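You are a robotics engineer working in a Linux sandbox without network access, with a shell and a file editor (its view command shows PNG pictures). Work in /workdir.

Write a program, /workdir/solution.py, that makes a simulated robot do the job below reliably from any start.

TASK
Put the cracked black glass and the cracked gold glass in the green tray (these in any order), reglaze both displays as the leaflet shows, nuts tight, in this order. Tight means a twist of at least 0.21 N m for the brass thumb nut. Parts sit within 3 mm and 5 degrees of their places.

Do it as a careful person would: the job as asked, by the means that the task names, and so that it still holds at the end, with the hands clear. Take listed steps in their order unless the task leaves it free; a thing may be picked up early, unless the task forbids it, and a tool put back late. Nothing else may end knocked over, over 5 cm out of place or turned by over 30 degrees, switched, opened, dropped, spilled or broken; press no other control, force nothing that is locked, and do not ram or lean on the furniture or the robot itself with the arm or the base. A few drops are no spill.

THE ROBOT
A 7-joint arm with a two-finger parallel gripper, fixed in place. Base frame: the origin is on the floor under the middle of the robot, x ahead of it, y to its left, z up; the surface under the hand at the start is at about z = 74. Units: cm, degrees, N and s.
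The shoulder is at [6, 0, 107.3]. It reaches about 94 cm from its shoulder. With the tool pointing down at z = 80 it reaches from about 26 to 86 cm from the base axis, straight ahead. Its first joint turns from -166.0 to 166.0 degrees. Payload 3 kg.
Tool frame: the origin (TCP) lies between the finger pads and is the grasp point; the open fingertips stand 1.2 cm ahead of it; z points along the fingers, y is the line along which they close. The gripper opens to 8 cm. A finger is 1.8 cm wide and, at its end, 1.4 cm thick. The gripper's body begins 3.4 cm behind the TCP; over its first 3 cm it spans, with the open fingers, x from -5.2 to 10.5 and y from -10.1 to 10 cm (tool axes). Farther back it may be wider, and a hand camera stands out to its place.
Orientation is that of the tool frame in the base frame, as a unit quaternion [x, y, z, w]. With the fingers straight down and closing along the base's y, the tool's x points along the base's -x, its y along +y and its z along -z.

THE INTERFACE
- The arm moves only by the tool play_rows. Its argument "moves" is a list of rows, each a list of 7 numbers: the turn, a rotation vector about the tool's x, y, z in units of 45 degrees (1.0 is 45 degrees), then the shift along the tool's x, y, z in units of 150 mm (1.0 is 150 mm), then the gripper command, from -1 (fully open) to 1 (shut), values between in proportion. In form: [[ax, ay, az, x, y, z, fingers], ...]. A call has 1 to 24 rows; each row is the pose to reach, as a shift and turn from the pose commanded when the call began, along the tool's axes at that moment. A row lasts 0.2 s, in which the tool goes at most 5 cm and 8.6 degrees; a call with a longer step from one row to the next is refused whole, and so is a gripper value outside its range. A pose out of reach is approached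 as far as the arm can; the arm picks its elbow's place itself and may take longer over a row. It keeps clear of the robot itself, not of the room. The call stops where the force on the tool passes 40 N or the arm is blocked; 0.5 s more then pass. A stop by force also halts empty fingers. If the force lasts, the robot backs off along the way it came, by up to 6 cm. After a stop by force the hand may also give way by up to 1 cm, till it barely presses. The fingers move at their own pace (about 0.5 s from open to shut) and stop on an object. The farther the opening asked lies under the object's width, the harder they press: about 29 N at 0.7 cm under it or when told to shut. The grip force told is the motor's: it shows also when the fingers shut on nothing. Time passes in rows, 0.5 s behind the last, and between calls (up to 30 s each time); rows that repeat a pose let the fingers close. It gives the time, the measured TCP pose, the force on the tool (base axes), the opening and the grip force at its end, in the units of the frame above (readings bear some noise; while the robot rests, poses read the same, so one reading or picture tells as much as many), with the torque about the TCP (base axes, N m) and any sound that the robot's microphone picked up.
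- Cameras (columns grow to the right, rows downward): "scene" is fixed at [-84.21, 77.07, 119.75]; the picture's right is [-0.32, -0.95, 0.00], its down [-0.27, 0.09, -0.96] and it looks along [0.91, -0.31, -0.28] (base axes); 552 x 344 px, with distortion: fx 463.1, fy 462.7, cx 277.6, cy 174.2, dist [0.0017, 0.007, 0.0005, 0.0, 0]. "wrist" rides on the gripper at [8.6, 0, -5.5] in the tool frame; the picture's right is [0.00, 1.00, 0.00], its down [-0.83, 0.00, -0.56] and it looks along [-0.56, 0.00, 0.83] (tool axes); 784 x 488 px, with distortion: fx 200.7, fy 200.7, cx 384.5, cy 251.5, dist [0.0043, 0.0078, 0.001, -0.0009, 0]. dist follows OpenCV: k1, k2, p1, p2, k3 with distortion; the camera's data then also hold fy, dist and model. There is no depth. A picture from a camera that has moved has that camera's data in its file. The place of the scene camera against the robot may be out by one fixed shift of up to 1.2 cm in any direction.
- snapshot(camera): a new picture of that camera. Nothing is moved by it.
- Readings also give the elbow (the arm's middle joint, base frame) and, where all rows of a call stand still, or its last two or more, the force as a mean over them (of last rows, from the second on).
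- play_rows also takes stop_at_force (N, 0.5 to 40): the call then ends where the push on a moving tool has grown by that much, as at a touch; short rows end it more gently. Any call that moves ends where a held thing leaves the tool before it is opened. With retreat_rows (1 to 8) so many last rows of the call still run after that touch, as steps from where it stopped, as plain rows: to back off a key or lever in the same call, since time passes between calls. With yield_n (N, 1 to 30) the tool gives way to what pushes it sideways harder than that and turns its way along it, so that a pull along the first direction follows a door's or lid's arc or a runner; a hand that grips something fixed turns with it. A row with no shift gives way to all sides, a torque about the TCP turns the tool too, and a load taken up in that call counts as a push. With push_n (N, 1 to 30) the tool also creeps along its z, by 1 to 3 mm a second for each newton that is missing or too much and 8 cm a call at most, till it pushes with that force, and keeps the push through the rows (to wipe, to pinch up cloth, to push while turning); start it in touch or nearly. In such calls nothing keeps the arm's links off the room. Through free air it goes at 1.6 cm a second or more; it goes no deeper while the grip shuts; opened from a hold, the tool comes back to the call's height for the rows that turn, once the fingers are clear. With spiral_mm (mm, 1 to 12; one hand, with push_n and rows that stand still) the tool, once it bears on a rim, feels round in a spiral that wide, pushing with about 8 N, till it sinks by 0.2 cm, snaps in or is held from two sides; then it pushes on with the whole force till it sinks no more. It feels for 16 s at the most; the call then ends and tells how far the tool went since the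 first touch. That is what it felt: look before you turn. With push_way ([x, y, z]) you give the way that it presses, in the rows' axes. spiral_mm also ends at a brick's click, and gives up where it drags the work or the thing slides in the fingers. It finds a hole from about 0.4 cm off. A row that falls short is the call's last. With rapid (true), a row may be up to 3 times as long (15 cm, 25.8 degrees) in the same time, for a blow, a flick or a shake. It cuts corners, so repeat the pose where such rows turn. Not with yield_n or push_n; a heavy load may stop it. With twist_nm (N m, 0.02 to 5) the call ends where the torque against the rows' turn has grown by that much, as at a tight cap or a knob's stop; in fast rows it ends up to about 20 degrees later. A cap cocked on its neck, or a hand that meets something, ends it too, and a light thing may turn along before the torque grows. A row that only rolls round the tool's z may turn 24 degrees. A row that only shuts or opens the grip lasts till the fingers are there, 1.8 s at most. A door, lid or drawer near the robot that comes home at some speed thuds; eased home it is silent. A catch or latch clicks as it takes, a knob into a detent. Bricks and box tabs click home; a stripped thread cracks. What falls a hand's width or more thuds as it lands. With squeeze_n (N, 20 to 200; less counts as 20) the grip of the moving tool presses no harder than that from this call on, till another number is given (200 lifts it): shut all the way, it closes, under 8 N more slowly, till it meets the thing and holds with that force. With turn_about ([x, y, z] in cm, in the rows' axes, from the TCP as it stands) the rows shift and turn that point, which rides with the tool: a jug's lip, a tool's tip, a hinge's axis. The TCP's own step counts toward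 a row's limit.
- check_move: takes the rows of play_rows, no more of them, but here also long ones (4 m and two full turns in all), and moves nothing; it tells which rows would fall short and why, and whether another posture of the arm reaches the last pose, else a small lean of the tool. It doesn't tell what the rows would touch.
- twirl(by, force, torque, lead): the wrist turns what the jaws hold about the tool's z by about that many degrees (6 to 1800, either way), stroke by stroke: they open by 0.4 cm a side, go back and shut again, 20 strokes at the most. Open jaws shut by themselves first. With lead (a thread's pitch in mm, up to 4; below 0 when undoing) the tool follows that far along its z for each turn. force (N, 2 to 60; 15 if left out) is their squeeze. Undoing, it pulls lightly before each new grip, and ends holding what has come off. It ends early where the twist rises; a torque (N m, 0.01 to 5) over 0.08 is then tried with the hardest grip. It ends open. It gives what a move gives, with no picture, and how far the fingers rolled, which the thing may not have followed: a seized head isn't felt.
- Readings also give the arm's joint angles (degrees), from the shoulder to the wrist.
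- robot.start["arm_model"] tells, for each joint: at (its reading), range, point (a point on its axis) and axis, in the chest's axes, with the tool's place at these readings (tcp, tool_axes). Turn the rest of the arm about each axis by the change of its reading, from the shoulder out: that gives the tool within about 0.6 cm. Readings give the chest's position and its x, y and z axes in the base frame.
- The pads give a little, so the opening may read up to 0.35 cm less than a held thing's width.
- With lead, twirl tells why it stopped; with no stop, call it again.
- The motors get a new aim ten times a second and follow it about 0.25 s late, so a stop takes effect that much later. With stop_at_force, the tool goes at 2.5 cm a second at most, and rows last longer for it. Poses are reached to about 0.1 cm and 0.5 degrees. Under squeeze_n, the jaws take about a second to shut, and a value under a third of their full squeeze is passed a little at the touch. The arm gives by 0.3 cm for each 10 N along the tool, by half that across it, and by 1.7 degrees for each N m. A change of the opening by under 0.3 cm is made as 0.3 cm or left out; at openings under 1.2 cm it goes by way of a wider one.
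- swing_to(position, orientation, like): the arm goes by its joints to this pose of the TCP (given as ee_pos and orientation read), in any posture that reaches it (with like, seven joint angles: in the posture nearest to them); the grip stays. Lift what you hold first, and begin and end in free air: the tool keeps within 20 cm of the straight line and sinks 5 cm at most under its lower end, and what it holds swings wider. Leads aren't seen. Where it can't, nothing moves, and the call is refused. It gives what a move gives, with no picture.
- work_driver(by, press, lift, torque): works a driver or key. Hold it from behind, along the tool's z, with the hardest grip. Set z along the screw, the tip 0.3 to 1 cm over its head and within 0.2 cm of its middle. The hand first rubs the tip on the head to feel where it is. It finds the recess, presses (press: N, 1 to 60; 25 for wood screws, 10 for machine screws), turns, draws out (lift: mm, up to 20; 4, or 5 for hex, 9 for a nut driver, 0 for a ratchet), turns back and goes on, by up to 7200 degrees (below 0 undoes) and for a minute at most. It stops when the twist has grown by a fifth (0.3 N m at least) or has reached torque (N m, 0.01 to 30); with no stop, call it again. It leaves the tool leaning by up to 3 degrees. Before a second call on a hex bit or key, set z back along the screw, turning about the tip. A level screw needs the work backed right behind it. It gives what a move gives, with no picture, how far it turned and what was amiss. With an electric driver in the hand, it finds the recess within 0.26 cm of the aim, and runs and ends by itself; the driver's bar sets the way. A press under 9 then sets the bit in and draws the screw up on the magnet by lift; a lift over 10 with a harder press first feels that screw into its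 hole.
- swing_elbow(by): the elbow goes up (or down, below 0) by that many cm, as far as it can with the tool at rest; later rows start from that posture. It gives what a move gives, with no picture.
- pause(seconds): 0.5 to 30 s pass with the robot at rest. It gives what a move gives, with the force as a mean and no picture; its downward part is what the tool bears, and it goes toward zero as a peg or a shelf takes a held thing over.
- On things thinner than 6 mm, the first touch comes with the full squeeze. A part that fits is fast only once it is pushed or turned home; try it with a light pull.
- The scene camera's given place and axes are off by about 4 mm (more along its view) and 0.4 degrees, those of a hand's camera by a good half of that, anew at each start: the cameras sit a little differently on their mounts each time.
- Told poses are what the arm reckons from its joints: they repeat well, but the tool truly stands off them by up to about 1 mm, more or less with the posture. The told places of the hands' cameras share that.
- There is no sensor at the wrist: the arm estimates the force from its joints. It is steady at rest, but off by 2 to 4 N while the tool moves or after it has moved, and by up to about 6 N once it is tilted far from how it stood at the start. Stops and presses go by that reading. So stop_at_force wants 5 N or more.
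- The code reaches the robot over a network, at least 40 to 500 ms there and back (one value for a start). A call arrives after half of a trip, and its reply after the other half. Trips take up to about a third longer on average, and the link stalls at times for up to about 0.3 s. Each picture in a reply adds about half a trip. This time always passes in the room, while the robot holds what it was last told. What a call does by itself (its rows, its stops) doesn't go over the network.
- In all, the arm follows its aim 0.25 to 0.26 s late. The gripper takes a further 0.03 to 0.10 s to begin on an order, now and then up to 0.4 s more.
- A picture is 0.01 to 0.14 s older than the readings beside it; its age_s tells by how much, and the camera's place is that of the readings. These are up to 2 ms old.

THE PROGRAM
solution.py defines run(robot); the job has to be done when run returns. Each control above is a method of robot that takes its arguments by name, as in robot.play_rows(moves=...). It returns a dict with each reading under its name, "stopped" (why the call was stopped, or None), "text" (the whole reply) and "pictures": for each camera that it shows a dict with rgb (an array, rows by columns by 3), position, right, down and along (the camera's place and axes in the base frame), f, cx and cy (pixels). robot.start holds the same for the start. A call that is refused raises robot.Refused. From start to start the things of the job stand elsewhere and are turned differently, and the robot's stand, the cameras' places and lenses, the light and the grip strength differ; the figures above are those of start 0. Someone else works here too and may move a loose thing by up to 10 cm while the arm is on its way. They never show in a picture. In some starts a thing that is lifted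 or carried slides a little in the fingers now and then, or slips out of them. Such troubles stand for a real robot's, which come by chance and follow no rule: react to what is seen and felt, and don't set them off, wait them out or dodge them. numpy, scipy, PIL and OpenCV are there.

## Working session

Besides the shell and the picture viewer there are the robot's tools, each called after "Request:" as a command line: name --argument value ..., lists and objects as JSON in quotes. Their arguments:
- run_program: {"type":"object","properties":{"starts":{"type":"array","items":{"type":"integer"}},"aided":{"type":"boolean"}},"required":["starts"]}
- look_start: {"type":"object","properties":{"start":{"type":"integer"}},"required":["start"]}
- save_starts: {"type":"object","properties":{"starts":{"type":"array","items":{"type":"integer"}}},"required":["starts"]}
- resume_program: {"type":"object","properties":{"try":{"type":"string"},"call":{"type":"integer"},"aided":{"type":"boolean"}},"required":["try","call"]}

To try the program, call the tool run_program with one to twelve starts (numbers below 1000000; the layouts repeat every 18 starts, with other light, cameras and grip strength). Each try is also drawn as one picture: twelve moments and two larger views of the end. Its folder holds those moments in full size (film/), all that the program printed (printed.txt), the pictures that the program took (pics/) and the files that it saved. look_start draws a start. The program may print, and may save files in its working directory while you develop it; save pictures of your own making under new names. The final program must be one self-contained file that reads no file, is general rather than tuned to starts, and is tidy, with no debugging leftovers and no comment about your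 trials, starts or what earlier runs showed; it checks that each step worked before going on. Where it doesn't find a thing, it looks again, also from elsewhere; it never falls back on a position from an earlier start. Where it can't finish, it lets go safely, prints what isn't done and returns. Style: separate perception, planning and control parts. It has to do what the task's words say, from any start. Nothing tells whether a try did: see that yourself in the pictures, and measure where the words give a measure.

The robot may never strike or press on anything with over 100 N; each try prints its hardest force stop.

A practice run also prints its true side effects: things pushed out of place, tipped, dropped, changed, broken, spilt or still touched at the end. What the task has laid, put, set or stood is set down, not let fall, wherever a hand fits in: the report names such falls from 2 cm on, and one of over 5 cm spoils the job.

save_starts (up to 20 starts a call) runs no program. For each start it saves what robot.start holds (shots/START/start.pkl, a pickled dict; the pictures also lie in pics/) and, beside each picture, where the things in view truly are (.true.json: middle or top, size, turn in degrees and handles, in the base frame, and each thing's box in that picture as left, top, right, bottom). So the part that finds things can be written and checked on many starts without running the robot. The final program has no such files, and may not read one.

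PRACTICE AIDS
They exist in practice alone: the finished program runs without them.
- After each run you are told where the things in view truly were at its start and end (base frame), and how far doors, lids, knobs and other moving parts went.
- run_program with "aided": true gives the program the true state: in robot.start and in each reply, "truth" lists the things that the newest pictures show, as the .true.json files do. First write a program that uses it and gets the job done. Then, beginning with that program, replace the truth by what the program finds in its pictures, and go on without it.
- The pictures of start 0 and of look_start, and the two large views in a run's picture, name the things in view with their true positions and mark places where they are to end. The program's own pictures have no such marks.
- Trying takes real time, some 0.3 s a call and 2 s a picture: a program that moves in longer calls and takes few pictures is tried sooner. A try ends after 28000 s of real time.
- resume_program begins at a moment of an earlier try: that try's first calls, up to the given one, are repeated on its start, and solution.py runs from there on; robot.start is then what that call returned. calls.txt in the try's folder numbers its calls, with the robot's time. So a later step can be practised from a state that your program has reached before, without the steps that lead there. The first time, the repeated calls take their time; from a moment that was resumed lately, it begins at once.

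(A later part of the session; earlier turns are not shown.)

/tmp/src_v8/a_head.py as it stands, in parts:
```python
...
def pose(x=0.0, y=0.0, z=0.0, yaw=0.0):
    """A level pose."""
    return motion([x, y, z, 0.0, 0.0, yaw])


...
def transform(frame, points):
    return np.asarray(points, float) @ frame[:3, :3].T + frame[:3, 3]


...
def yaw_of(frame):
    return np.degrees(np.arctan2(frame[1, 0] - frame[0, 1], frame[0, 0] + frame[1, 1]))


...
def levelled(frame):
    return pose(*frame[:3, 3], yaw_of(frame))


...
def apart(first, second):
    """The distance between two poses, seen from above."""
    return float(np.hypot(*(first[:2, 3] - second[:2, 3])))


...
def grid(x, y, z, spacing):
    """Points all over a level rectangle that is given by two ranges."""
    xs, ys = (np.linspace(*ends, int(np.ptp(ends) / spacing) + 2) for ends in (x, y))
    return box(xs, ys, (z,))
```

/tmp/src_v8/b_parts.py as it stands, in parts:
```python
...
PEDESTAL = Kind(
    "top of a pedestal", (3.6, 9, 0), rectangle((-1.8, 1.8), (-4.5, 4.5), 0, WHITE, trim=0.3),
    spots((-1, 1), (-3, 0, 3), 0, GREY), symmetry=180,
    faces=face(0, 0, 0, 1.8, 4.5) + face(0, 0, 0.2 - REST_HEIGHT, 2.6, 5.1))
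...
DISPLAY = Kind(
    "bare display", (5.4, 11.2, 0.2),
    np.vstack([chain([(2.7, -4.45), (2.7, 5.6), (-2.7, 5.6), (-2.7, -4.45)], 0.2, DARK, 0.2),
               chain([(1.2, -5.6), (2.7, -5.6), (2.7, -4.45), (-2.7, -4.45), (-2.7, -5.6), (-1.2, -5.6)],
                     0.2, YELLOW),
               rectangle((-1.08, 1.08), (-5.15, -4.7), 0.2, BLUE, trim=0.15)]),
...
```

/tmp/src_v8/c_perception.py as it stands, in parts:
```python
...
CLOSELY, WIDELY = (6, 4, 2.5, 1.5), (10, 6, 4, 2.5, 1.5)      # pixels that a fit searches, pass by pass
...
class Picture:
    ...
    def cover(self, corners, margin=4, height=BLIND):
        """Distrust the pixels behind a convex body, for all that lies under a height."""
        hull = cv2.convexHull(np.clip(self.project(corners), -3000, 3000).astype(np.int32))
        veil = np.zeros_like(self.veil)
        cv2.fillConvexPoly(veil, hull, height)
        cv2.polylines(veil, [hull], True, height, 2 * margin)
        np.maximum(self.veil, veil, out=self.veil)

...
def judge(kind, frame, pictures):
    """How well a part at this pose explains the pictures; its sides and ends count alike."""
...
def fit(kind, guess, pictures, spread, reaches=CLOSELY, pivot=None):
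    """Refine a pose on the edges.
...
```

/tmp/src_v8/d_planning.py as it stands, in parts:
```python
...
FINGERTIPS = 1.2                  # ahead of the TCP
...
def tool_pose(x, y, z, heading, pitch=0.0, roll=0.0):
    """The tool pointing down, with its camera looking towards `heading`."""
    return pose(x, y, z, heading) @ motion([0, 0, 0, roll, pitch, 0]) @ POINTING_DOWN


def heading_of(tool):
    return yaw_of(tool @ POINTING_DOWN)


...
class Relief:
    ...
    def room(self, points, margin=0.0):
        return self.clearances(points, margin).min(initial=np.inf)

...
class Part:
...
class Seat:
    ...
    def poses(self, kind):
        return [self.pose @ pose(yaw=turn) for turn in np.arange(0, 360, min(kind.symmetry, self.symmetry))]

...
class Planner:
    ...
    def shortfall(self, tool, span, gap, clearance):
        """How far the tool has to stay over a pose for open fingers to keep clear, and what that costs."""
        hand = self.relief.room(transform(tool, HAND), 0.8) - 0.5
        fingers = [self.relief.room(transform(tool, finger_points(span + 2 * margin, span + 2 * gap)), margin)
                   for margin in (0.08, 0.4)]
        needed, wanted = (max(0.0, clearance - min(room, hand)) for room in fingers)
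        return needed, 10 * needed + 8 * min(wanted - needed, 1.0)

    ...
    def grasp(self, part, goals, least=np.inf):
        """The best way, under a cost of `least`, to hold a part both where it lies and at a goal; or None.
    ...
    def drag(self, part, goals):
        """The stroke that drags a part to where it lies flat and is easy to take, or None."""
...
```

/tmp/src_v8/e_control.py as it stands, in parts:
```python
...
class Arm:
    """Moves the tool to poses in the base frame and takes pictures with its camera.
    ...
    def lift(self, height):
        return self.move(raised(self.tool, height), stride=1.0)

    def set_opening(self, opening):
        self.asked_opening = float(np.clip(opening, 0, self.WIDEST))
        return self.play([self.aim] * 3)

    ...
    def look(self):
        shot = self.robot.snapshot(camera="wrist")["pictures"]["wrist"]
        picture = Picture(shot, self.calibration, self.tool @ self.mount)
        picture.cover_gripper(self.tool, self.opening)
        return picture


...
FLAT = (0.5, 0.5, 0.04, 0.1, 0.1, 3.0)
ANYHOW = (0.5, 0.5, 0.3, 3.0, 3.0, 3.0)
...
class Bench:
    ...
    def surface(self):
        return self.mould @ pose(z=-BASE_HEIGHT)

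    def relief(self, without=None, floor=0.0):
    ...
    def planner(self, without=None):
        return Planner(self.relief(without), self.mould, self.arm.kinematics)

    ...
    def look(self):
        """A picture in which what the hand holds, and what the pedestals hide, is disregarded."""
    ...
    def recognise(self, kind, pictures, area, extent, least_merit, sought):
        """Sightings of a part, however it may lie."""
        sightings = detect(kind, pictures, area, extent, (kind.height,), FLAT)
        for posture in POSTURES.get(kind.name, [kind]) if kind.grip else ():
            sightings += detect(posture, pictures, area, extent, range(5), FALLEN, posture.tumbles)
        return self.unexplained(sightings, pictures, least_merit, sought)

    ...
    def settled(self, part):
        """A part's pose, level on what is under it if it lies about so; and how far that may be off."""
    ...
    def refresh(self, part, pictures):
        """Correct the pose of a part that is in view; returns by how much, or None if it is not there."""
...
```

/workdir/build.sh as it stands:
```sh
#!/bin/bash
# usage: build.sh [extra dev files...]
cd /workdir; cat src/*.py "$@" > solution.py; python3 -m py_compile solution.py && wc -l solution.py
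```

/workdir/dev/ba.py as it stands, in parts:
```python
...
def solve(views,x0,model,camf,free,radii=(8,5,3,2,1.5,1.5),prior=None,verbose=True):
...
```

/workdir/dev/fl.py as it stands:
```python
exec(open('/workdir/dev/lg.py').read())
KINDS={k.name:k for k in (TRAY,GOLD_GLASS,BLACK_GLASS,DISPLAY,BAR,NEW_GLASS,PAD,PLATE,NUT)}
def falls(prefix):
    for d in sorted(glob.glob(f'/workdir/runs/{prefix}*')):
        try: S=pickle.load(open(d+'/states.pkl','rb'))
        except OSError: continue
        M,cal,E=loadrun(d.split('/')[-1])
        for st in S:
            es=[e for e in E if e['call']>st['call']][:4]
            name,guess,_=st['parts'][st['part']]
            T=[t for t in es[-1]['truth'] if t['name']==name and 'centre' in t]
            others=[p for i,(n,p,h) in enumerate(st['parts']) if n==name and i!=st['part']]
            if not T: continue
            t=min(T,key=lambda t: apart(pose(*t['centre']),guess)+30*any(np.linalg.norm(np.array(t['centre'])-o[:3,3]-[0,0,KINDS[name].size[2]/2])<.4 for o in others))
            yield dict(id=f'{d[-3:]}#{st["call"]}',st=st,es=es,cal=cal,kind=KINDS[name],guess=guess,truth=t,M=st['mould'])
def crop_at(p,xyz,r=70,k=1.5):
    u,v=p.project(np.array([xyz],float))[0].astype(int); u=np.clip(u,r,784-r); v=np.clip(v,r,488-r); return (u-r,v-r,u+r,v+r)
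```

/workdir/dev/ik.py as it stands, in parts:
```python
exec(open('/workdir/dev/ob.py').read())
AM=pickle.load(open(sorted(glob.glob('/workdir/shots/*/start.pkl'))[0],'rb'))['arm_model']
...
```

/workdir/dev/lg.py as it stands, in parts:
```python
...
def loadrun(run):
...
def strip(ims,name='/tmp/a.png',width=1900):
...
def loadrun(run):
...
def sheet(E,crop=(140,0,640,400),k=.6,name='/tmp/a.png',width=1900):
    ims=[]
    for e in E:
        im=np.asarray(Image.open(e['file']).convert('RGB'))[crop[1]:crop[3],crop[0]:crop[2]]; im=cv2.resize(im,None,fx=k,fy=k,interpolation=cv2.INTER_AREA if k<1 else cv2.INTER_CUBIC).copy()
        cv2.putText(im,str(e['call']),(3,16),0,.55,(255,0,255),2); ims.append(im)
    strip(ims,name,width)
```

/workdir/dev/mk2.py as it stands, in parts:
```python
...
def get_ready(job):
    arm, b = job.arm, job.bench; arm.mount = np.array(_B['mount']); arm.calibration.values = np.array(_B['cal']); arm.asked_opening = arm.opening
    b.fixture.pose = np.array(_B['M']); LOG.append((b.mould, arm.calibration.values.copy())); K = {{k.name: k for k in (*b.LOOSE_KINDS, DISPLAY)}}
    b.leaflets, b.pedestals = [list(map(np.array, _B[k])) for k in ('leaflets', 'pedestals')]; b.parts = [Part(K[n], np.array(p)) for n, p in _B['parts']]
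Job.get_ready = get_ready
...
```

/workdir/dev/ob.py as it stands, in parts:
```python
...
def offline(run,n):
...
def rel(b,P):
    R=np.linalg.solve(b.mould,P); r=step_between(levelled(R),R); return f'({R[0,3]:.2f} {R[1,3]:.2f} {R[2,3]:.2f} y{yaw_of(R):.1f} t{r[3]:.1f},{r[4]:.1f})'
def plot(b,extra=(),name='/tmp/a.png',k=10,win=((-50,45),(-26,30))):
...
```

```bash
cd /workdir; cat > /tmp/ls.py <<'E'
exec(open('/workdir/dev/lg.py').read())
def listing(run,a=0,b=10**9):
    M,cal,E=loadrun(run); d=glob.glob(f'/workdir/runs/{run}*')[0]
    calls=[int(l.split()[0]) for l in open(d+'/calls.txt') if 'snapshot' in l]
    for c,e in zip(calls,E): e['call']=c
    for e in E:
        if a<=e['call']<=b:
            R=np.linalg.solve(M,e['tool']); print(f"{e['call']}:({R[0,3]:.1f} {R[1,3]:.1f} {R[2,3]:.1f} h{heading_of(R):.0f})",end=' ')
    print(); return M,cal,E
E
python3 - <<'E'
exec(open('/tmp/ls.py').read())
M,cal,E=listing('090_start803',110,230)
M,cal,E=listing('090_start804',55,150)
E
```

```text
cal support 0.8559754580967408
112:(-25.9 -0.9 5.1 h94) 118:(-25.9 -1.0 0.8 h94) 123:(-4.0 1.0 12.9 h90) 125:(4.0 1.0 12.9 h90) 127:(-11.1 0.6 12.9 h90) 129:(-3.1 0.7 12.9 h90) 131:(-12.3 1.0 12.9 h150) 133:(-12.3 1.0 12.9 h90) 135:(-12.2 1.0 12.9 h30) 137:(-4.0 1.1 12.9 h90) 139:(4.0 1.0 12.9 h90) 141:(-16.3 1.0 12.9 h90) 143:(-8.3 1.0 12.9 h90) 145:(4.2 1.1 12.9 h150) 147:(4.3 1.1 12.9 h90) 149:(4.3 1.0 12.9 h30) 151:(-12.2 1.1 12.9 h150) 153:(-12.3 1.1 13.0 h90) 155:(-12.3 1.0 12.9 h30) 157:(-4.0 1.0 12.9 h90) 159:(4.1 1.0 12.9 h90) 161:(-16.3 1.0 12.9 h90) 163:(-8.3 1.0 12.9 h90) 165:(4.2 1.1 12.9 h150) 167:(4.3 1.1 12.9 h90) 169:(4.2 1.1 12.9 h30) 171:(-12.3 1.0 12.9 h150) 173:(-12.3 1.0 12.9 h90) 175:(-12.3 0.9 12.9 h30) 177:(-4.0 1.0 12.9 h90) 179:(4.0 1.0 12.9 h90) 181:(-16.3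 1.0 12.9 h90) 183:(-8.2 1.0 12.9 h90) 185:(4.1 1.0 12.9 h150) 187:(4.2 1.0 12.9 h90) 189:(4.2 1.1 12.9 h30) 191:(-12.3 1.0 12.9 h150) 193:(-12.3 1.0 12.9 h90) 195:(-12.3 0.9 12.9 h30) 197:(-4.0 1.0 12.9 h90) 199:(4.0 1.0 12.9 h90) 201:(-16.3 1.0 12.9 h90) 203:(-8.3 1.0 12.9 h90) 205:(-12.3 1.0 12.9 h150) 207:(-12.3 1.1 12.9 h90) 209:(-12.2 1.0 12.9 h30) 211:(-4.0 1.0 12.9 h90) 213:(4.0 1.0 12.9 h90) 215:(-16.3 1.0 12.9 h90) 217:(-8.3 1.0 12.9 h90) 219:(4.2 1.1 12.9 h150) 221:(4.3 1.1 12.9 h90) 223:(4.3 1.1 12.9 h30) 225:(-12.3 1.0 12.8 h150) 227:(-12.3 1.0 12.9 h90) 229:(-12.3 1.0 12.9 h30) 
cal support 0.8807400188206544
57:(-24.9 8.0 3.8 h62) 59:(-31.0 -7.6 5.3 h89) 63:(-31.1 -7.6 1.0 h89) 67:(-27.6 8.3 12.9 h90) 69:(-19.6 8.3 12.9 h90) 71:(-4.0 1.1 12.9 h90) 73:(4.0 1.1 12.9 h90) 75:(-35.0 -6.7 13.0 h90) 77:(-26.9 -6.7 12.9 h90) 79:(-26.8 -6.8 13.0 h150) 81:(-26.7 -6.9 13.0 h90) 83:(-26.7 -6.9 12.9 h30) 85:(-27.6 8.3 13.0 h90) 87:(-19.6 8.3 13.0 h90) 89:(-4.0 1.0 12.9 h90) 91:(4.0 1.1 13.0 h90) 93:(-30.7 -7.0 12.9 h90) 95:(-22.7 -7.0 12.9 h90) 97:(-26.7 -6.9 12.9 h150) 99:(-26.7 -6.9 12.9 h90) 101:(-26.7 -6.9 13.0 h30) 103:(-27.6 8.2 12.9 h90) 105:(-19.6 8.2 12.9 h90) 107:(-4.0 1.0 13.0 h90) 109:(4.0 1.0 13.0 h90) 111:(-30.8 -6.9 13.0 h90) 113:(-22.7 -6.9 12.9 h90) 115:(-26.8 -6.9 12.9 h150) 117:(-26.7 -6.8 12.9 h90) 119:(-26.7 -6.9 13.0 h30) 121:(-27.5 8.3 13.0 h90) 123:(-19.6 8.2 12.9 h90) 125:(-4.0 1.0 13.0 h90) 127:(4.0 1.0 13.0 h90) 129:(-30.7 -6.9 13.0 h90) 131:(-22.7 -6.9 12.9 h90) 133:(-26.4 -6.9 13.0 h150) 135:(-26.4 -6.8 13.0 h90) 137:(-26.4 -6.9 12.9 h30) 139:(28.0 -7.9 24.0 h90) 141:(-0.0 -8.0 24.0 h90) 143:(-30.0 -8.0 23.9 h90) 145:(27.6 -2.6 12.9 h150) 147:(27.6 -2.6 12.9 h90) 149:(27.6 -2.6 13.0 h30) 
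```

```bash
cd /workdir; python3 - <<'E' >/dev/null
exec(open('/tmp/ls.py').read())
M,cal,E=listing('090_start803',0,0); A=[e for e in E if e['call'] in (131,133,135)]
M,cal,E=listing('090_start804',0,0); B=[e for e in E if e['call'] in (79,81,83)]
sheet(A+B,crop=(230,60,540,300),k=2)
E
```

```text
(no output)
```

View /tmp/a.png

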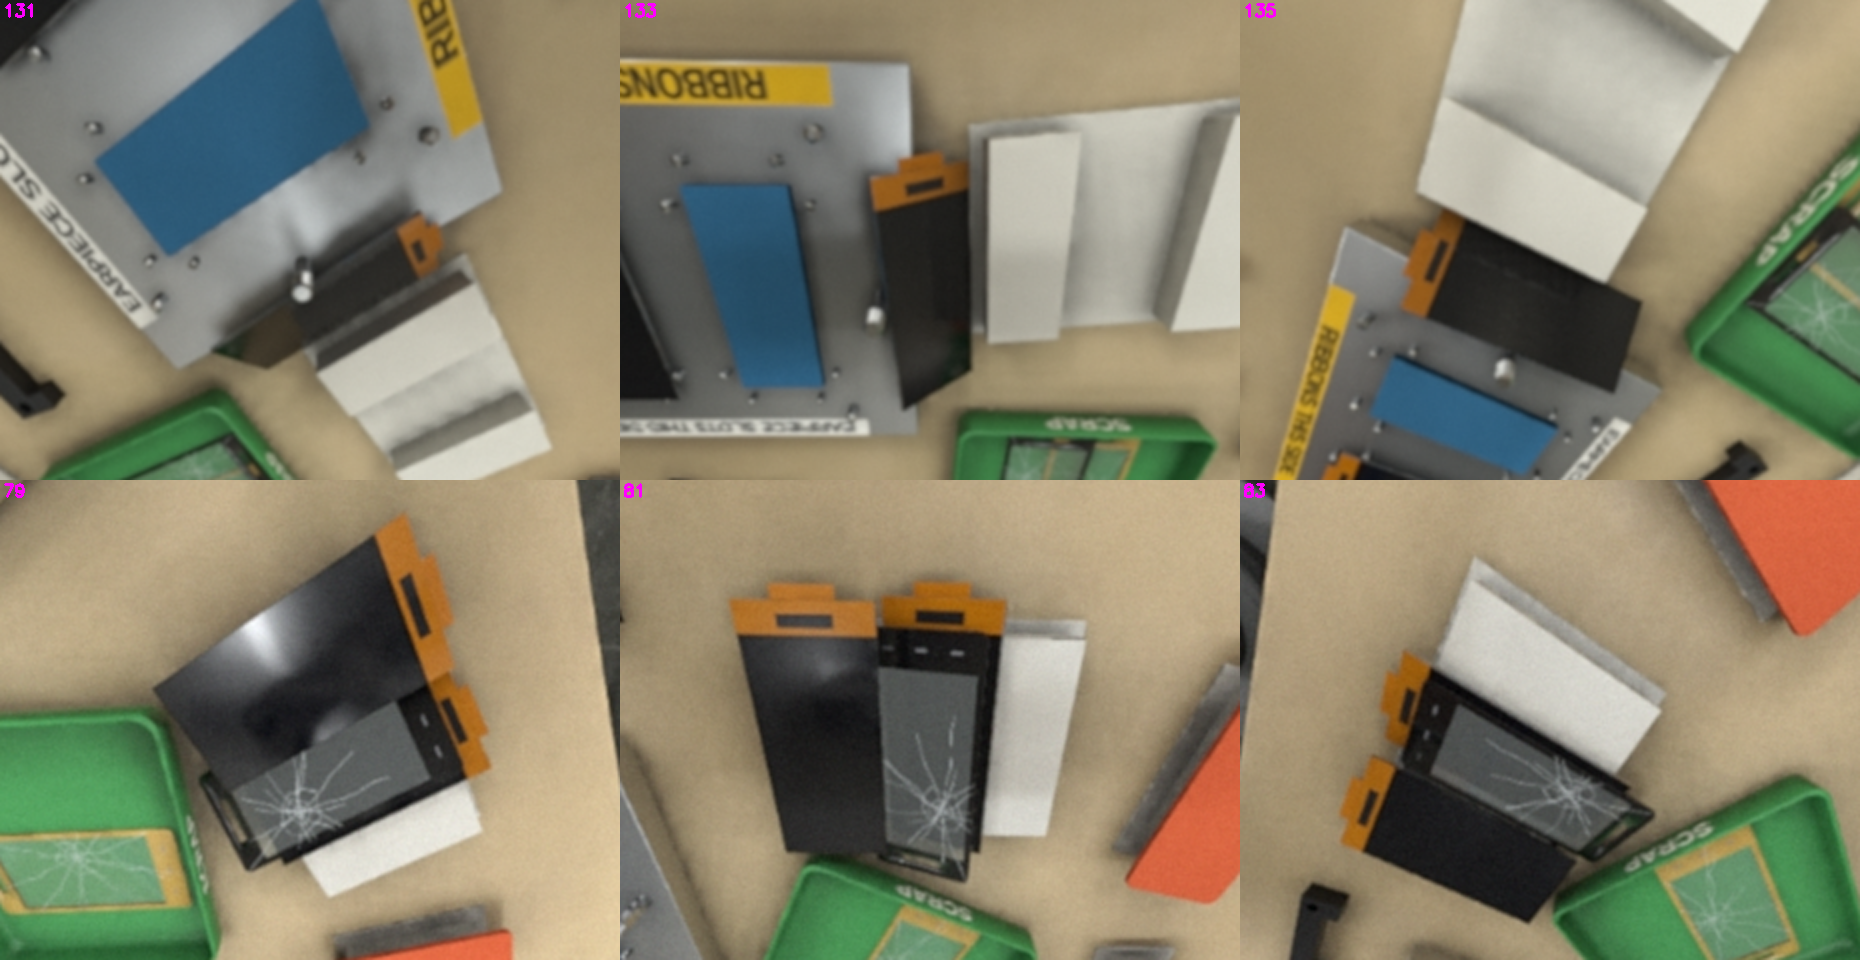

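```bash
cd /workdir; cat dev/ob.py; python3 - <<'E'
exec(open('/tmp/ls.py').read())
M,cal,E=listing('090_start809',0,0)
last=None
out=[]
for e in E:
    R=np.linalg.solve(M,e['tool'])
    if R[2,3]<11 and 80<e['call']<1150: out.append(f"{e['call']}:({R[0,3]:.0f} {R[1,3]:.0f} {R[2,3]:.1f})")
print(' '.join(out))
E
```

```text
# offline bench from a run: stock, with the first n transfers done
exec(open('/workdir/dev/fl.py').read())
class _A: kinematics=Kinematics({'chest position':[0.03,0,107.3],'arm_model':dict(point=[[5.97,0,0]])})
def offline(run,n):
    M,cal,E=loadrun(run); b=Bench(_A()); b.fixture.pose=M; b.survey=lambda v:[pic(e,cal) for e in E[10:16] if abs(e['tool'][2,3]-M[2,3]-24)<1][:3]; b.take_stock()
    job=Job.__new__(Job); job.bench=b; job.bars=[]; job.nuts=[]; b.locate=lambda h:None; out=[]
    class H:
        def transfer(s,part,seat):
            out.append((part,seat))
            if len(out)>n: raise Unfinished
            part.pose,part.host=seat.pose,seat.host; return part
    job.handler=H()
    try:
        for f in (job.scrap_glasses,job.lay_displays,job.set_bars,job.lay_glasses,job.lay_pads,job.set_plate,job.start_nuts): f()
    except Unfinished: pass
    return (b,*out[-1])
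def rel(b,P):
    R=np.linalg.solve(b.mould,P); r=step_between(levelled(R),R); return f'({R[0,3]:.2f} {R[1,3]:.2f} {R[2,3]:.2f} y{yaw_of(R):.1f} t{r[3]:.1f},{r[4]:.1f})'
def plot(b,extra=(),name='/tmp/a.png',k=10,win=((-50,45),(-26,30))):
    xs,ys=np.arange(*win[0],1/k),np.arange(*win[1],1/k)[::-1]; R=b.relief(); H=np.zeros((len(ys),len(xs)))
    for i,y in enumerate(ys): H[i]=8-R.clearances(transform(b.surface,np.c_[xs,np.full(len(xs),y),np.full(len(xs),8)]))
    im=cv2.applyColorMap(np.clip(H*36,0,255).astype(np.uint8),cv2.COLORMAP_TURBO)[...,::-1].copy()
    for pts,col in extra:
        for x,y,_ in transform(np.linalg.inv(b.mould),pts): cv2.circle(im,(int((x-win[0][0])*k),int((win[1][1]-y)*k)),1,col,-1)
    if name: Image.fromarray(im).save(name)
    return im
cal support 0.927876095356685

81:(-26 8 3.9) 83:(-21 -9 5.2) 89:(-21 -9 0.9) 94:(4 2 3.3) 95:(4 2 3.3) 97:(4 2 1.6) 101:(4 2 1.3) 104:(4 2 5.3) 107:(-30 -9 5.2) 113:(-30 -9 0.9) 132:(-30 -9 5.2) 138:(-30 -9 0.9) 143:(-4 2 3.2) 144:(-4 2 3.2) 146:(-4 2 1.6) 151:(-4 2 1.3) 154:(-4 2 5.3) 157:(3 -14 3.0) 163:(3 -14 -0.6) 167:(0 -6 4.5) 168:(0 -6 4.5) 170:(0 -6 2.8) 173:(0 -6 2.0) 176:(0 -6 6.0) 179:(3 17 2.9) 185:(3 17 -0.6) 204:(2 11 5.1) 257:(2 11 5.0) 298:(2 11 5.0) 315:(2 11 5.1) 380:(2 11 5.2) 397:(2 11 5.1) 428:(2 11 5.1) 445:(2 11 5.1) 462:(2 11 5.1) 515:(2 11 5.2) 532:(2 11 5.1) 573:(2 11 5.1) 604:(2 11 5.1) 651:(2 11 5.1) 668:(2 11 5.0) 721:(2 11 5.1) 768:(2 11 5.1) 785:(2 11 5.1) 816:(2 11 5.1) 833:(2 11 5.1) 898:(2 11 5.1) 915:(2 11 5.1) 932:(2 11 5.1) 985:(2 11 5.1) 1016:(2 11 5.1) 1039:(2 11 5.0) 1056:(2 11 5.1) 1078:(1 14 3.0) 1081:(2 14 -0.6) 1085:(-0 6 4.5) 1086:(-0 6 4.5) 1088:(0 6 2.9) 1093:(-0 6 2.1) 1096:(-0 6 6.1) 1099:(18 -8 5.2) 1103:(18 -8 0.9) 1108:(-4 2 3.9) 1109:(-4 2 3.9) 1111:(-4 2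 2.2) 1116:(-4 2 1.7) 1119:(-4 2 2.2) 1127:(-4 2 1.4) 1130:(-4 2 5.4) 1133:(28 -8 5.1) 1139:(28 -8 0.9) 1144:(4 2 4.0) 1145:(4 2 4.0) 1147:(4 2 2.2)
```

```bash
cd /workdir; python3 - <<'E'
exec(open('/tmp/ls.py').read())
M,cal,E=listing('090_start809',186,260)
A=[e for e in E if e['call'] in (198,200,202,204,257,1056)]
sheet(A,crop=(180,40,600,330),k=1.5)
E
cat dev/fl.py | head -30
```

```text
190:(-4.0 1.0 13.0 h90) 192:(4.1 1.0 12.9 h90) 194:(-3.7 8.1 13.0 h90) 196:(4.3 8.2 13.0 h90) 198:(1.7 11.2 12.9 h150) 200:(1.8 11.2 13.0 h90) 202:(1.8 11.2 13.0 h30) 204:(1.6 11.2 5.1 h90) 207:(-4.0 1.0 13.0 h90) 209:(4.0 1.0 12.9 h90) 211:(-2.3 10.5 13.0 h90) 213:(5.7 10.4 13.0 h90) 215:(1.7 10.6 13.0 h150) 217:(1.8 10.7 13.0 h90) 219:(1.7 10.6 13.0 h30) 221:(-1.4 9.6 12.9 h150) 223:(-1.3 9.7 13.0 h90) 225:(-1.3 9.6 13.0 h30) 227:(-4.4 9.3 12.9 h150) 229:(-4.4 9.4 13.0 h90) 231:(-4.4 9.3 13.0 h30) 233:(28.0 -8.0 24.0 h90) 235:(0.0 -8.0 24.0 h90) 237:(-30.0 -8.0 23.9 h90) 239:(4.3 10.0 13.0 h150) 241:(4.3 10.1 13.0 h90) 243:(4.3 10.0 13.0 h30) 245:(-36.0 -0.0 19.9 h110) 247:(-19.9 -14.0 19.9 h70) 249:(-12.0 5.0 20.0 h90) 251:(12.0 5.0 20.0 h90) 253:(15.9 -13.9 20.0 h110) 255:(27.9 0.0 19.9 h70) 257:(1.6 11.2 5.0 h90) 260:(-3.9 1.0 13.0 h90) 
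exec(open('/workdir/dev/lg.py').read())
KINDS={k.name:k for k in (TRAY,GOLD_GLASS,BLACK_GLASS,DISPLAY,BAR,NEW_GLASS,PAD,PLATE,NUT)}
def falls(prefix):
    for d in sorted(glob.glob(f'/workdir/runs/{prefix}*')):
        try: S=pickle.load(open(d+'/states.pkl','rb'))
        except OSError: continue
        M,cal,E=loadrun(d.split('/')[-1])
        for st in S:
            es=[e for e in E if e['call']>st['call']][:4]
            name,guess,_=st['parts'][st['part']]
            T=[t for t in es[-1]['truth'] if t['name']==name and 'centre' in t]
            others=[p for i,(n,p,h) in enumerate(st['parts']) if n==name and i!=st['part']]
            if not T: continue
            t=min(T,key=lambda t: apart(pose(*t['centre']),guess)+30*any(np.linalg.norm(np.array(t['centre'])-o[:3,3]-[0,0,KINDS[name].size[2]/2])<.4 for o in others))
            yield dict(id=f'{d[-3:]}#{st["call"]}',st=st,es=es,cal=cal,kind=KINDS[name],guess=guess,truth=t,M=st['mould'])
def crop_at(p,xyz,r=70,k=1.5):
    u,v=p.project(np.array([xyz],float))[0].astype(int); u=np.clip(u,r,784-r); v=np.clip(v,r,488-r); return (u-r,v-r,u+r,v+r)
```

View /tmp/a.png

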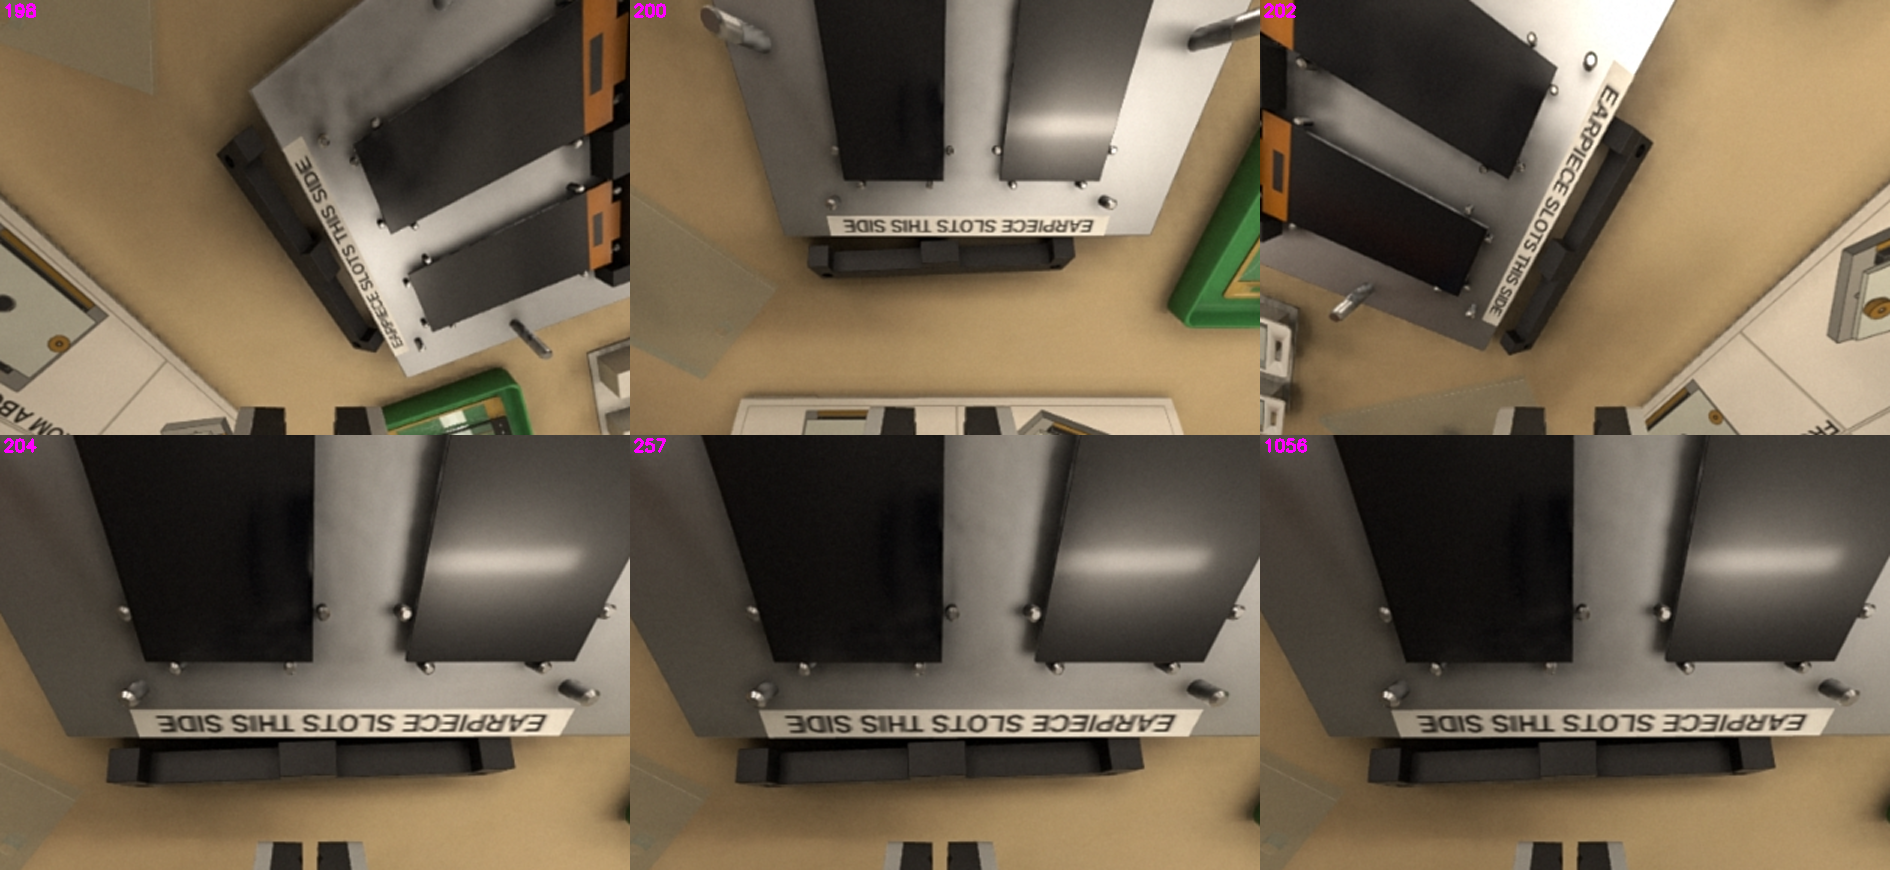

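```bash
cd /workdir; cat > /tmp/c1.py <<'E'
exec(open('/workdir/dev/ob.py').read())
def case(run,n,calls,near):
    b,part,seat=offline(run,n); M,cal,E=loadrun(run); d=glob.glob(f'/workdir/runs/{run}*')[0]
    cs=[int(l.split()[0]) for l in open(d+'/calls.txt') if 'snapshot' in l]
    def P(*c):
        out=[pic(E[cs.index(k)],cal) for k in c]
        for p in out:
            for top in b.pedestals: p.cover(transform(top, PEDESTAL.corners), 1, top[2, 3] - 1.2)
        return out
    part.handled=True
    S=b.recognise(part.kind,P(*calls),b.surface@pose(*near),(4,4),.3,part)
    for s in S[:3]: print('  ',next(n for n,v in globals().items() if v is s.kind),rel(b,s.pose),round(s.merit,2))
    part.kind,part.pose=S[0].kind,S[0].pose; part.pose=b.settled(part)[0]; print(' settled',rel(b,part.pose),'peds',[rel(b,t) for t in b.pedestals if apart(t,part.pose)<14])
    return b,part,seat,P
E
python3 - <<'E'
exec(open('/tmp/c1.py').read())
def why(b,part,seat):
    pl=b.planner(part); goals=seat.poses(part.kind); kind=part.kind
    across, along = part.kind.ranges
    print(' sides',[pl.relief.room(transform(part.pose, grid((x, x), along, 0, 0.5)),.5) for x in across],'grasp',pl.grasp(part,goals),'drag',pl.drag(part,goals) is not None)
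    for turn,length in product((0,180),(1.5,2.5,3.5,4.5)):
        frame=part.pose@pose(yaw=turn); way,end=levelled(frame)[:2,1],kind.size[1]/2
        ahead=transform(frame,grid((-2,2),(end,end+length+.5),0,.5)); g=pl.grasp(Part(kind,pose(*length*way)@part.pose),goals); cl=[]
        for side, reach in ((90, 0.9), (0, 1.4), (180, 1.4)):
            tool = tool_pose(*transform(frame, (0, -end - reach - 0.6, 0)), yaw_of(frame) + side)
            tools = [pose(*way * s, FINGERTIPS - 0.5) @ tool for s in np.linspace(0, length + 0.6, 6)]; cl.append(round(max(pl.shortfall(t,0,0,0)[0] for t in tools),2))
        print(' ',turn,length,round(pl.relief.room(ahead),2),g and round(g.cost),cl)
b,part,seat,P=case('090_start803',3,(131,133,135),(-12.3,0)); why(b,part,seat); im1=plot(b,[(transform(part.pose,part.kind.underside[::7]),(255,255,255))],None,win=((-42,5),(-24,20)))
b,part,seat,P=case('090_start804',1,(79,81,83),(-26.7,-7.8)); why(b,part,seat); im2=plot(b,[(transform(part.pose,part.kind.underside[::7]),(255,255,255))],None,win=((-48,0),(-24,20)))
for d in [p for p in b.parts if p.kind is DISPLAY]: print('display',rel(b,d.pose),fit(DISPLAY,d.pose,P(79,81,83),FLAT,WIDELY).merit, judge(DISPLAY,d.pose,P(79,81,83)).merit)
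b.parts.remove(min((p for p in b.parts if p.kind is DISPLAY),key=lambda p:np.linalg.solve(b.mould,p.pose)[0,3])); why(b,part,seat)
strip([im1,im2])
b,part,seat,P=case('090_start809',5,(198,200,202),(1.7,10.2))
for c in (204,257,1056):
    k,p=part.kind,part.pose; print(c,b.refresh(part,P(c)),rel(b,part.pose),fit(k,p,P(c),ANYHOW,WIDELY).merit); part.kind,part.pose=k,p
E
```

```text
   DISPLAY (-12.28 0.00 -0.19 y4.3 t-0.5,-44.0) 0.83
 settled (-12.28 0.00 0.10 y4.3 t-0.5,-44.0) peds ['(-16.55 -2.25 0.50 y4.6 t0.0,0.0)', '(-25.76 -2.94 0.50 y4.3 t0.0,0.0)']
 sides [np.float64(-0.005954815051154583), np.float64(-1.6780127866057342)] grasp None drag False
  0 1.5 0.65 None [np.float64(0.34), np.float64(0.33), np.float64(0.33)]
  0 2.5 -1.86 None [np.float64(0.34), np.float64(0.33), np.float64(0.33)]
  0 3.5 -1.56 None [np.float64(0.34), np.float64(0.33), np.float64(0.33)]
  0 4.5 -1.86 None [np.float64(0.34), np.float64(0.33), np.float64(0.33)]
  180 1.5 0.61 None [np.float64(0.46), np.float64(0.01), np.float64(0.01)]
  180 2.5 0.61 None [np.float64(0.46), np.float64(0.01), np.float64(0.01)]
  180 3.5 0.33 None [np.float64(0.46), np.float64(0.46), np.float64(0.46)]
  180 4.5 0.33 None [np.float64(0.46), np.float64(0.46), np.float64(0.46)]
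   BLACK_GLASS (-26.69 -7.96 -0.34 y-1.2 t-0.8,21.0) 0.72
 settled (-26.69 -7.96 -0.34 y-1.2 t-0.8,21.0) peds ['(-21.87 -9.30 0.50 y-1.1 t0.0,0.0)', '(-31.06 -9.25 0.50 y-1.1 t0.0,0.0)']
 sides [np.float64(-0.06382497989595493), np.float64(-2.1377423599588354)] grasp None drag False
  0 1.5 -1.66 None [0.0, 0.0, 0.0]
  0 2.5 -1.65 None [0.0, 0.0, 0.0]
  0 3.5 -1.65 None [0.0, 0.0, 0.0]
  0 4.5 -1.65 None [0.0, 0.0, 0.0]
  180 1.5 -0.24 None [np.float64(1.44), np.float64(1.45), np.float64(1.45)]
  180 2.5 -0.24 48 [np.float64(1.44), np.float64(1.45), np.float64(1.45)]
  180 3.5 -0.24 33 [np.float64(1.44), np.float64(1.45), np.float64(1.45)]
  180 4.5 -0.24 29 [np.float64(1.44), np.float64(1.45), np.float64(1.45)]
display (-21.87 -9.30 0.50 y-1.1 t0.0,0.0) 0.878166539210095 0.18149704259460603
display (-31.06 -9.25 0.50 y-1.1 t0.0,0.0) 0.2992246271934567 0.12603961291292085
 sides [np.float64(0.15640379202692145), np.float64(-2.1377423599588354)] grasp None drag False
  0 1.5 -1.66 None [0.0, 0.0, 0.0]
  0 2.5 -1.65 None [0.0, 0.0, 0.0]
  0 3.5 -1.65 None [0.0, 0.0, 0.0]
  0 4.5 -1.65 None [0.0, 0.0, 0.0]
  180 1.5 0.83 None [np.float64(1.44), np.float64(1.45), np.float64(1.45)]
  180 2.5 0.83 48 [np.float64(1.44), np.float64(1.45), np.float64(1.45)]
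  180 3.5 0.83 33 [np.float64(1.44), np.float64(1.45), np.float64(1.45)]
  180 4.5 0.83 29 [np.float64(1.44), np.float64(1.45), np.float64(1.45)]
   BAR (1.68 10.22 -1.27 y-177.6 t44.1,0.0) 0.69
   TEETH_DOWN (1.71 9.52 -1.17 y-177.5 t53.3,-0.3) 0.54
   TEETH_UP (1.84 9.68 -0.10 y180.0 t-6.5,-0.0) 0.43
 settled (1.68 10.22 -1.16 y-177.6 t44.1,0.0) peds []
204 None (1.68 10.22 -1.16 y-177.6 t44.1,0.0) 0.39823079729877
257 0.7397808017491613 (1.71 9.65 -0.69 y-176.7 t44.4,-0.8) 0.4457210136294195
1056 0.7895833770737197 (1.53 9.63 -0.66 y-177.6 t45.2,0.1) 0.4159385023388311
```

View /tmp/a.png

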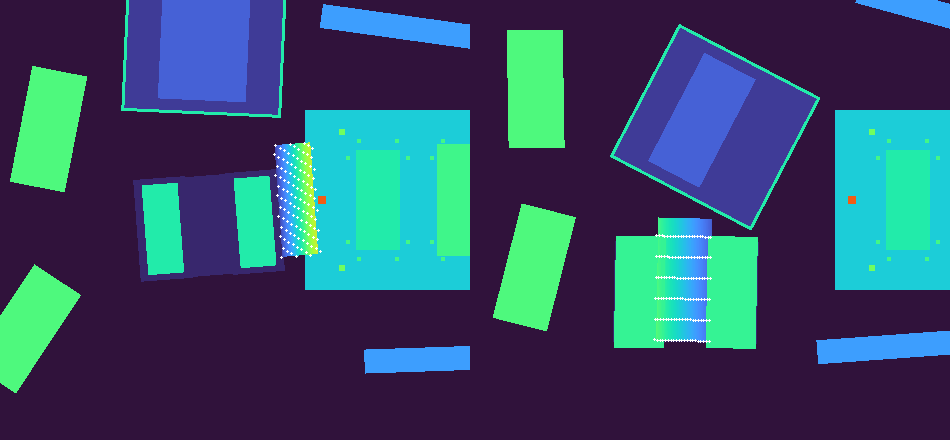

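```bash
cd /workdir; ls dev; sed -n 58,68p runs/090_start804/calls.txt | tr '\n' ';'; cat > /tmp/t1.py <<'E'

def run(robot):
    st = robot.start; st.setdefault('arm_model', dict(point=[[5.97, 0, 0]]))
    if 'wrist' not in (st.get('pictures') or {}): st['pictures'] = robot.snapshot(camera='wrist')['pictures']
    arm = Arm(robot); out = open('o.txt', 'w')
    def show(n, r=None): print(n, arm.tool[:3, 3].round(2), arm.opening, arm.reading['gripper_force'], arm.reading['wrist_force'], arm.reading['t'], r, arm.reading['text'][-120:].replace('\n', ' '), file=out, flush=True); arm.look()
    show('start')
    show('shut', arm.set_opening(5.0))
    show('lift', arm.lift(1))
    show('lift', arm.lift(2))
E
./build.sh /tmp/t1.py
```

```text
ba.py
base0.py
cals.pkl
cam0.py
det.py
dims.py
drop.py
ds.py
errs.py
exp1.py
exp2.py
exp3.py
exp4.py
exp5.py
exp6.py
falls.pkl
falls.py
fb.py
fe.py
fl.py
ik.py
lay.py
lg.py
m1.json
m1.py
m2.py
m3.pkl
m3.py
m4.pkl
m4.py
m5.pkl
m5.py
m6.py
mk.py
mk2.py
mont.py
moulds.pkl
ob.py
refit.py
s1.py
s2.py
s3.py
st.py
sub.py
t1.py
tight1.py
trace.py
58 102.1 s play_rows;59 102.2 s snapshot;60 104.7 s play_rows;61 106.3 s play_rows;62 109.4 s play_rows;63 109.5 s snapshot;64 111.0 s play_rows;65 112.3 s play_rows;66 115.2 s play_rows;67 115.3 s snapshot;68 117.0 s play_rows;1931 solution.py
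```

Request:
resume_program --try "090_start804" --call 63

```text
start 804: the program ran to its end; ended at 114 s after 7 calls; force stops 0; side effects: none; picture: runs/091_start804/film.png
truly, at the start (base frame, cm): cracked black glass middle [15.4, 60.8, 76.8], turned -46.0 degrees; scrap top [31.1, 66.0, 74.4], turned -72.0 degrees; cracked gold glass middle [21.8, 54.2, 76.8], turned -46.0 degrees; bare display middle [14.2, 59.7, 76.6], turned -46.0 degrees; new white glass middle [55.6, 22.1, 76.6], turned -38.0 degrees; orange press pad middle [8.5, 68.9, 76.7], turned -59.0 degrees; black guide bar middle [55.2, 58.1, 74.7], turned -61.0 degrees; bare display middle [20.6, 53.1, 76.6], turned -46.0 degrees; new white glass middle [62.8, 16.4, 76.6], turned -38.0 degrees; orange press pad middle [21.2, 81.4, 76.7], turned -44.0 degrees; black guide bar middle [28.9, 37.3, 74.7], turned 139.0 degrees; clear press plate middle [70.5, 35.2, 75.7], turned -57.0 degrees; brass thumb nut middle [46.2, 23.5, 74.7], turned 52.0 degrees; brass thumb nut middle [36.4, 20.8, 74.7], turned -86.0 degrees; display rest middle [17.4, 56.4, 75.2], turned -46.0 degrees; press pad rest middle [8.5, 68.9, 75.2], turned -59.0 degrees
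truly, at the end (base frame, cm): cracked black glass middle [15.4, 60.7, 76.8], turned -46.0 degrees; scrap top [31.1, 66.0, 74.4], turned -72.0 degrees; cracked gold glass middle [30.7, 67.6, 74.5], turned -73.0 degrees; bare display middle [14.2, 59.7, 76.6], turned -46.0 degrees; new white glass middle [55.6, 22.1, 76.6], turned -38.0 degrees; orange press pad middle [8.5, 68.9, 76.7], turned -59.0 degrees; black guide bar middle [55.2, 58.1, 74.7], turned -61.0 degrees; bare display middle [20.6, 53.1, 76.6], turned -46.0 degrees; new white glass middle [62.8, 16.4, 76.6], turned -38.0 degrees; orange press pad middle [21.2, 81.4, 76.7], turned -44.0 degrees; black guide bar middle [28.9, 37.3, 74.7], turned 139.0 degrees; clear press plate middle [70.5, 35.2, 75.7], turned -57.0 degrees; brass thumb nut middle [46.2, 23.5, 74.7], turned 52.0 degrees; brass thumb nut middle [36.4, 20.8, 74.7], turned -86.0 degrees; display rest middle [17.4, 56.4, 75.2], turned -46.0 degrees; press pad rest middle [8.5, 68.9, 75.2], turned -59.0 degrees
```

```bash
cd /workdir; d=$(ls -d runs/* | tail -1); cut -c1-110 $d/o.txt; python3 - $d <<'E'
exec(open('/workdir/dev/lg.py').read())
fs=sorted(glob.glob(sys.argv[1]+'/pics/*_wrist.png'))[-4:]
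sheet([dict(file=f,call=i) for i,f in enumerate(fs)],crop=(190,60,580,420),k=1.2)
E
```

```text
start [15.38 60.84 77.05] 7.17 0.0 [-0.2, -0.7, 2.5] 109.5 None taken
shut [15.39 60.85 77.06] 5.71 28.4 [0.0, -0.5, 2.6] 111.2 None f: [110.0, -280.0] chest position: [-0.02, -0.0
lift [15.38 60.82 78.07] 5.71 28.9 [0.2, -1.1, 0.7] 112.5 None f: [110.0, -280.0] chest position: [-0.02, -0.0
lift [15.41 60.76 80.09] 5.0 0.1 [1.1, 0.0, 1.3] 114.0 stopped in row 4: the held thing left the tool; the com
```

View /tmp/a.png

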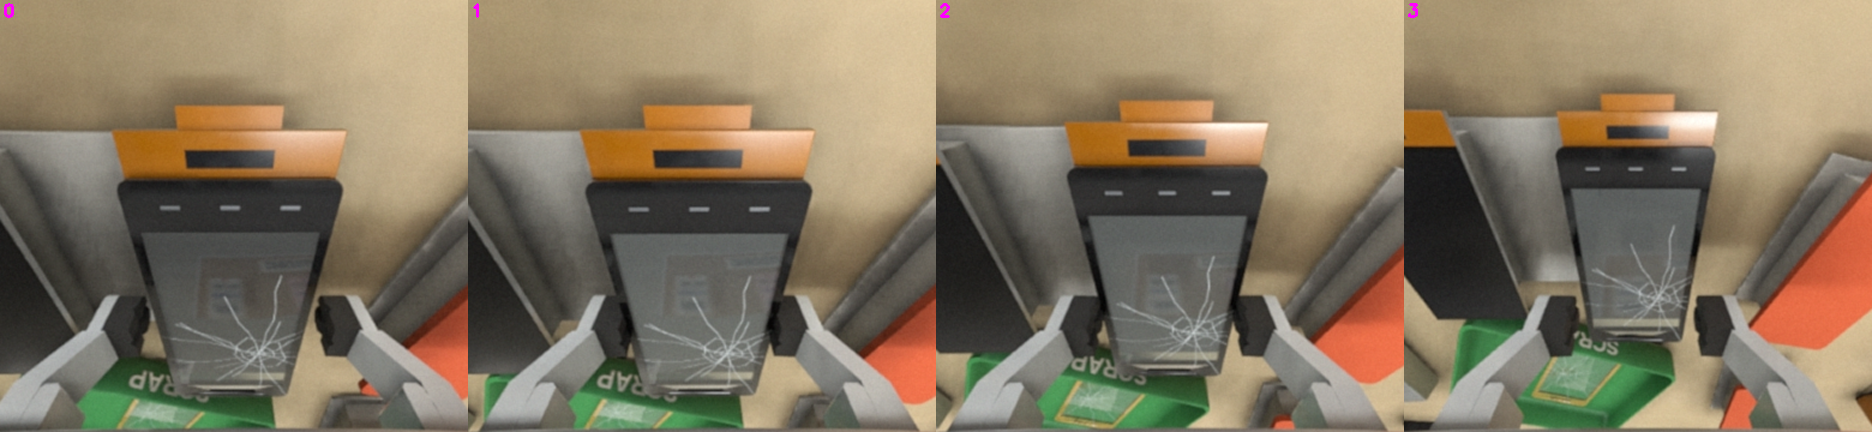

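```bash
cd /workdir; python3 - <<'E'
s=open('/tmp/t1.py').read()
s=s[:s.index("    show('shut'")]+"    arm.asked_opening = arm.opening\n    show('lift', arm.lift(2))\n"
open('/tmp/t1.py','w').write(s)
E
./build.sh /tmp/t1.py
```

```text
1930 solution.py
```

Request:
resume_program --try "090_start804" --call 65

```text
start 804: the program ran to its end; ended at 114 s after 4 calls; force stops 0; side effects: none; picture: runs/092_start804/film.png
truly, at the start (base frame, cm): cracked black glass middle [15.4, 60.8, 76.8], turned -46.0 degrees; scrap top [31.1, 66.0, 74.4], turned -72.0 degrees; cracked gold glass middle [21.8, 54.2, 76.8], turned -46.0 degrees; bare display middle [14.2, 59.7, 76.6], turned -46.0 degrees; new white glass middle [55.6, 22.1, 76.6], turned -38.0 degrees; orange press pad middle [8.5, 68.9, 76.7], turned -59.0 degrees; black guide bar middle [55.2, 58.1, 74.7], turned -61.0 degrees; bare display middle [20.6, 53.1, 76.6], turned -46.0 degrees; new white glass middle [62.8, 16.4, 76.6], turned -38.0 degrees; orange press pad middle [21.2, 81.4, 76.7], turned -44.0 degrees; black guide bar middle [28.9, 37.3, 74.7], turned 139.0 degrees; clear press plate middle [70.5, 35.2, 75.7], turned -57.0 degrees; brass thumb nut middle [46.2, 23.5, 74.7], turned 52.0 degrees; brass thumb nut middle [36.4, 20.8, 74.7], turned -86.0 degrees; display rest middle [17.4, 56.4, 75.2], turned -46.0 degrees; press pad rest middle [8.5, 68.9, 75.2], turned -59.0 degrees
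truly, at the end (base frame, cm): cracked black glass middle [15.3, 60.8, 76.8], turned -46.0 degrees; scrap top [31.1, 66.0, 74.4], turned -72.0 degrees; cracked gold glass middle [30.7, 67.6, 74.5], turned -73.0 degrees; bare display middle [14.2, 59.7, 76.6], turned -46.0 degrees; new white glass middle [55.6, 22.1, 76.6], turned -38.0 degrees; orange press pad middle [8.5, 68.9, 76.7], turned -59.0 degrees; black guide bar middle [55.2, 58.1, 74.7], turned -61.0 degrees; bare display middle [20.6, 53.1, 76.6], turned -46.0 degrees; new white glass middle [62.8, 16.4, 76.6], turned -38.0 degrees; orange press pad middle [21.2, 81.4, 76.7], turned -44.0 degrees; black guide bar middle [28.9, 37.3, 74.7], turned 139.0 degrees; clear press plate middle [70.5, 35.2, 75.7], turned -57.0 degrees; brass thumb nut middle [46.2, 23.5, 74.7], turned 52.0 degrees; brass thumb nut middle [36.4, 20.8, 74.7], turned -86.0 degrees; display rest middle [17.4, 56.4, 75.2], turned -46.0 degrees; press pad rest middle [8.5, 68.9, 75.2], turned -59.0 degrees
```

```bash
cd /workdir; d=$(ls -d runs/* | tail -1); cut -c1-110 $d/o.txt; python3 - $d <<'E'
exec(open('/workdir/dev/lg.py').read())
fs=sorted(glob.glob(sys.argv[1]+'/pics/*_wrist.png'))[-3:]
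sheet([dict(file=f,call=i) for i,f in enumerate(fs)],crop=(150,60,620,420),k=1)
E
```

```text
start [15.38 60.83 78.02] 5.71 28.9 [-0.2, -0.7, -0.4] 112.2 None f: [110.0, -280.0] chest position: [-0.02, -
lift [15.39 60.83 80.08] 5.71 0.0 [0.7, -0.1, -0.3] 114.0 None f: [110.0, -280.0] chest position: [-0.02, -0.0
```

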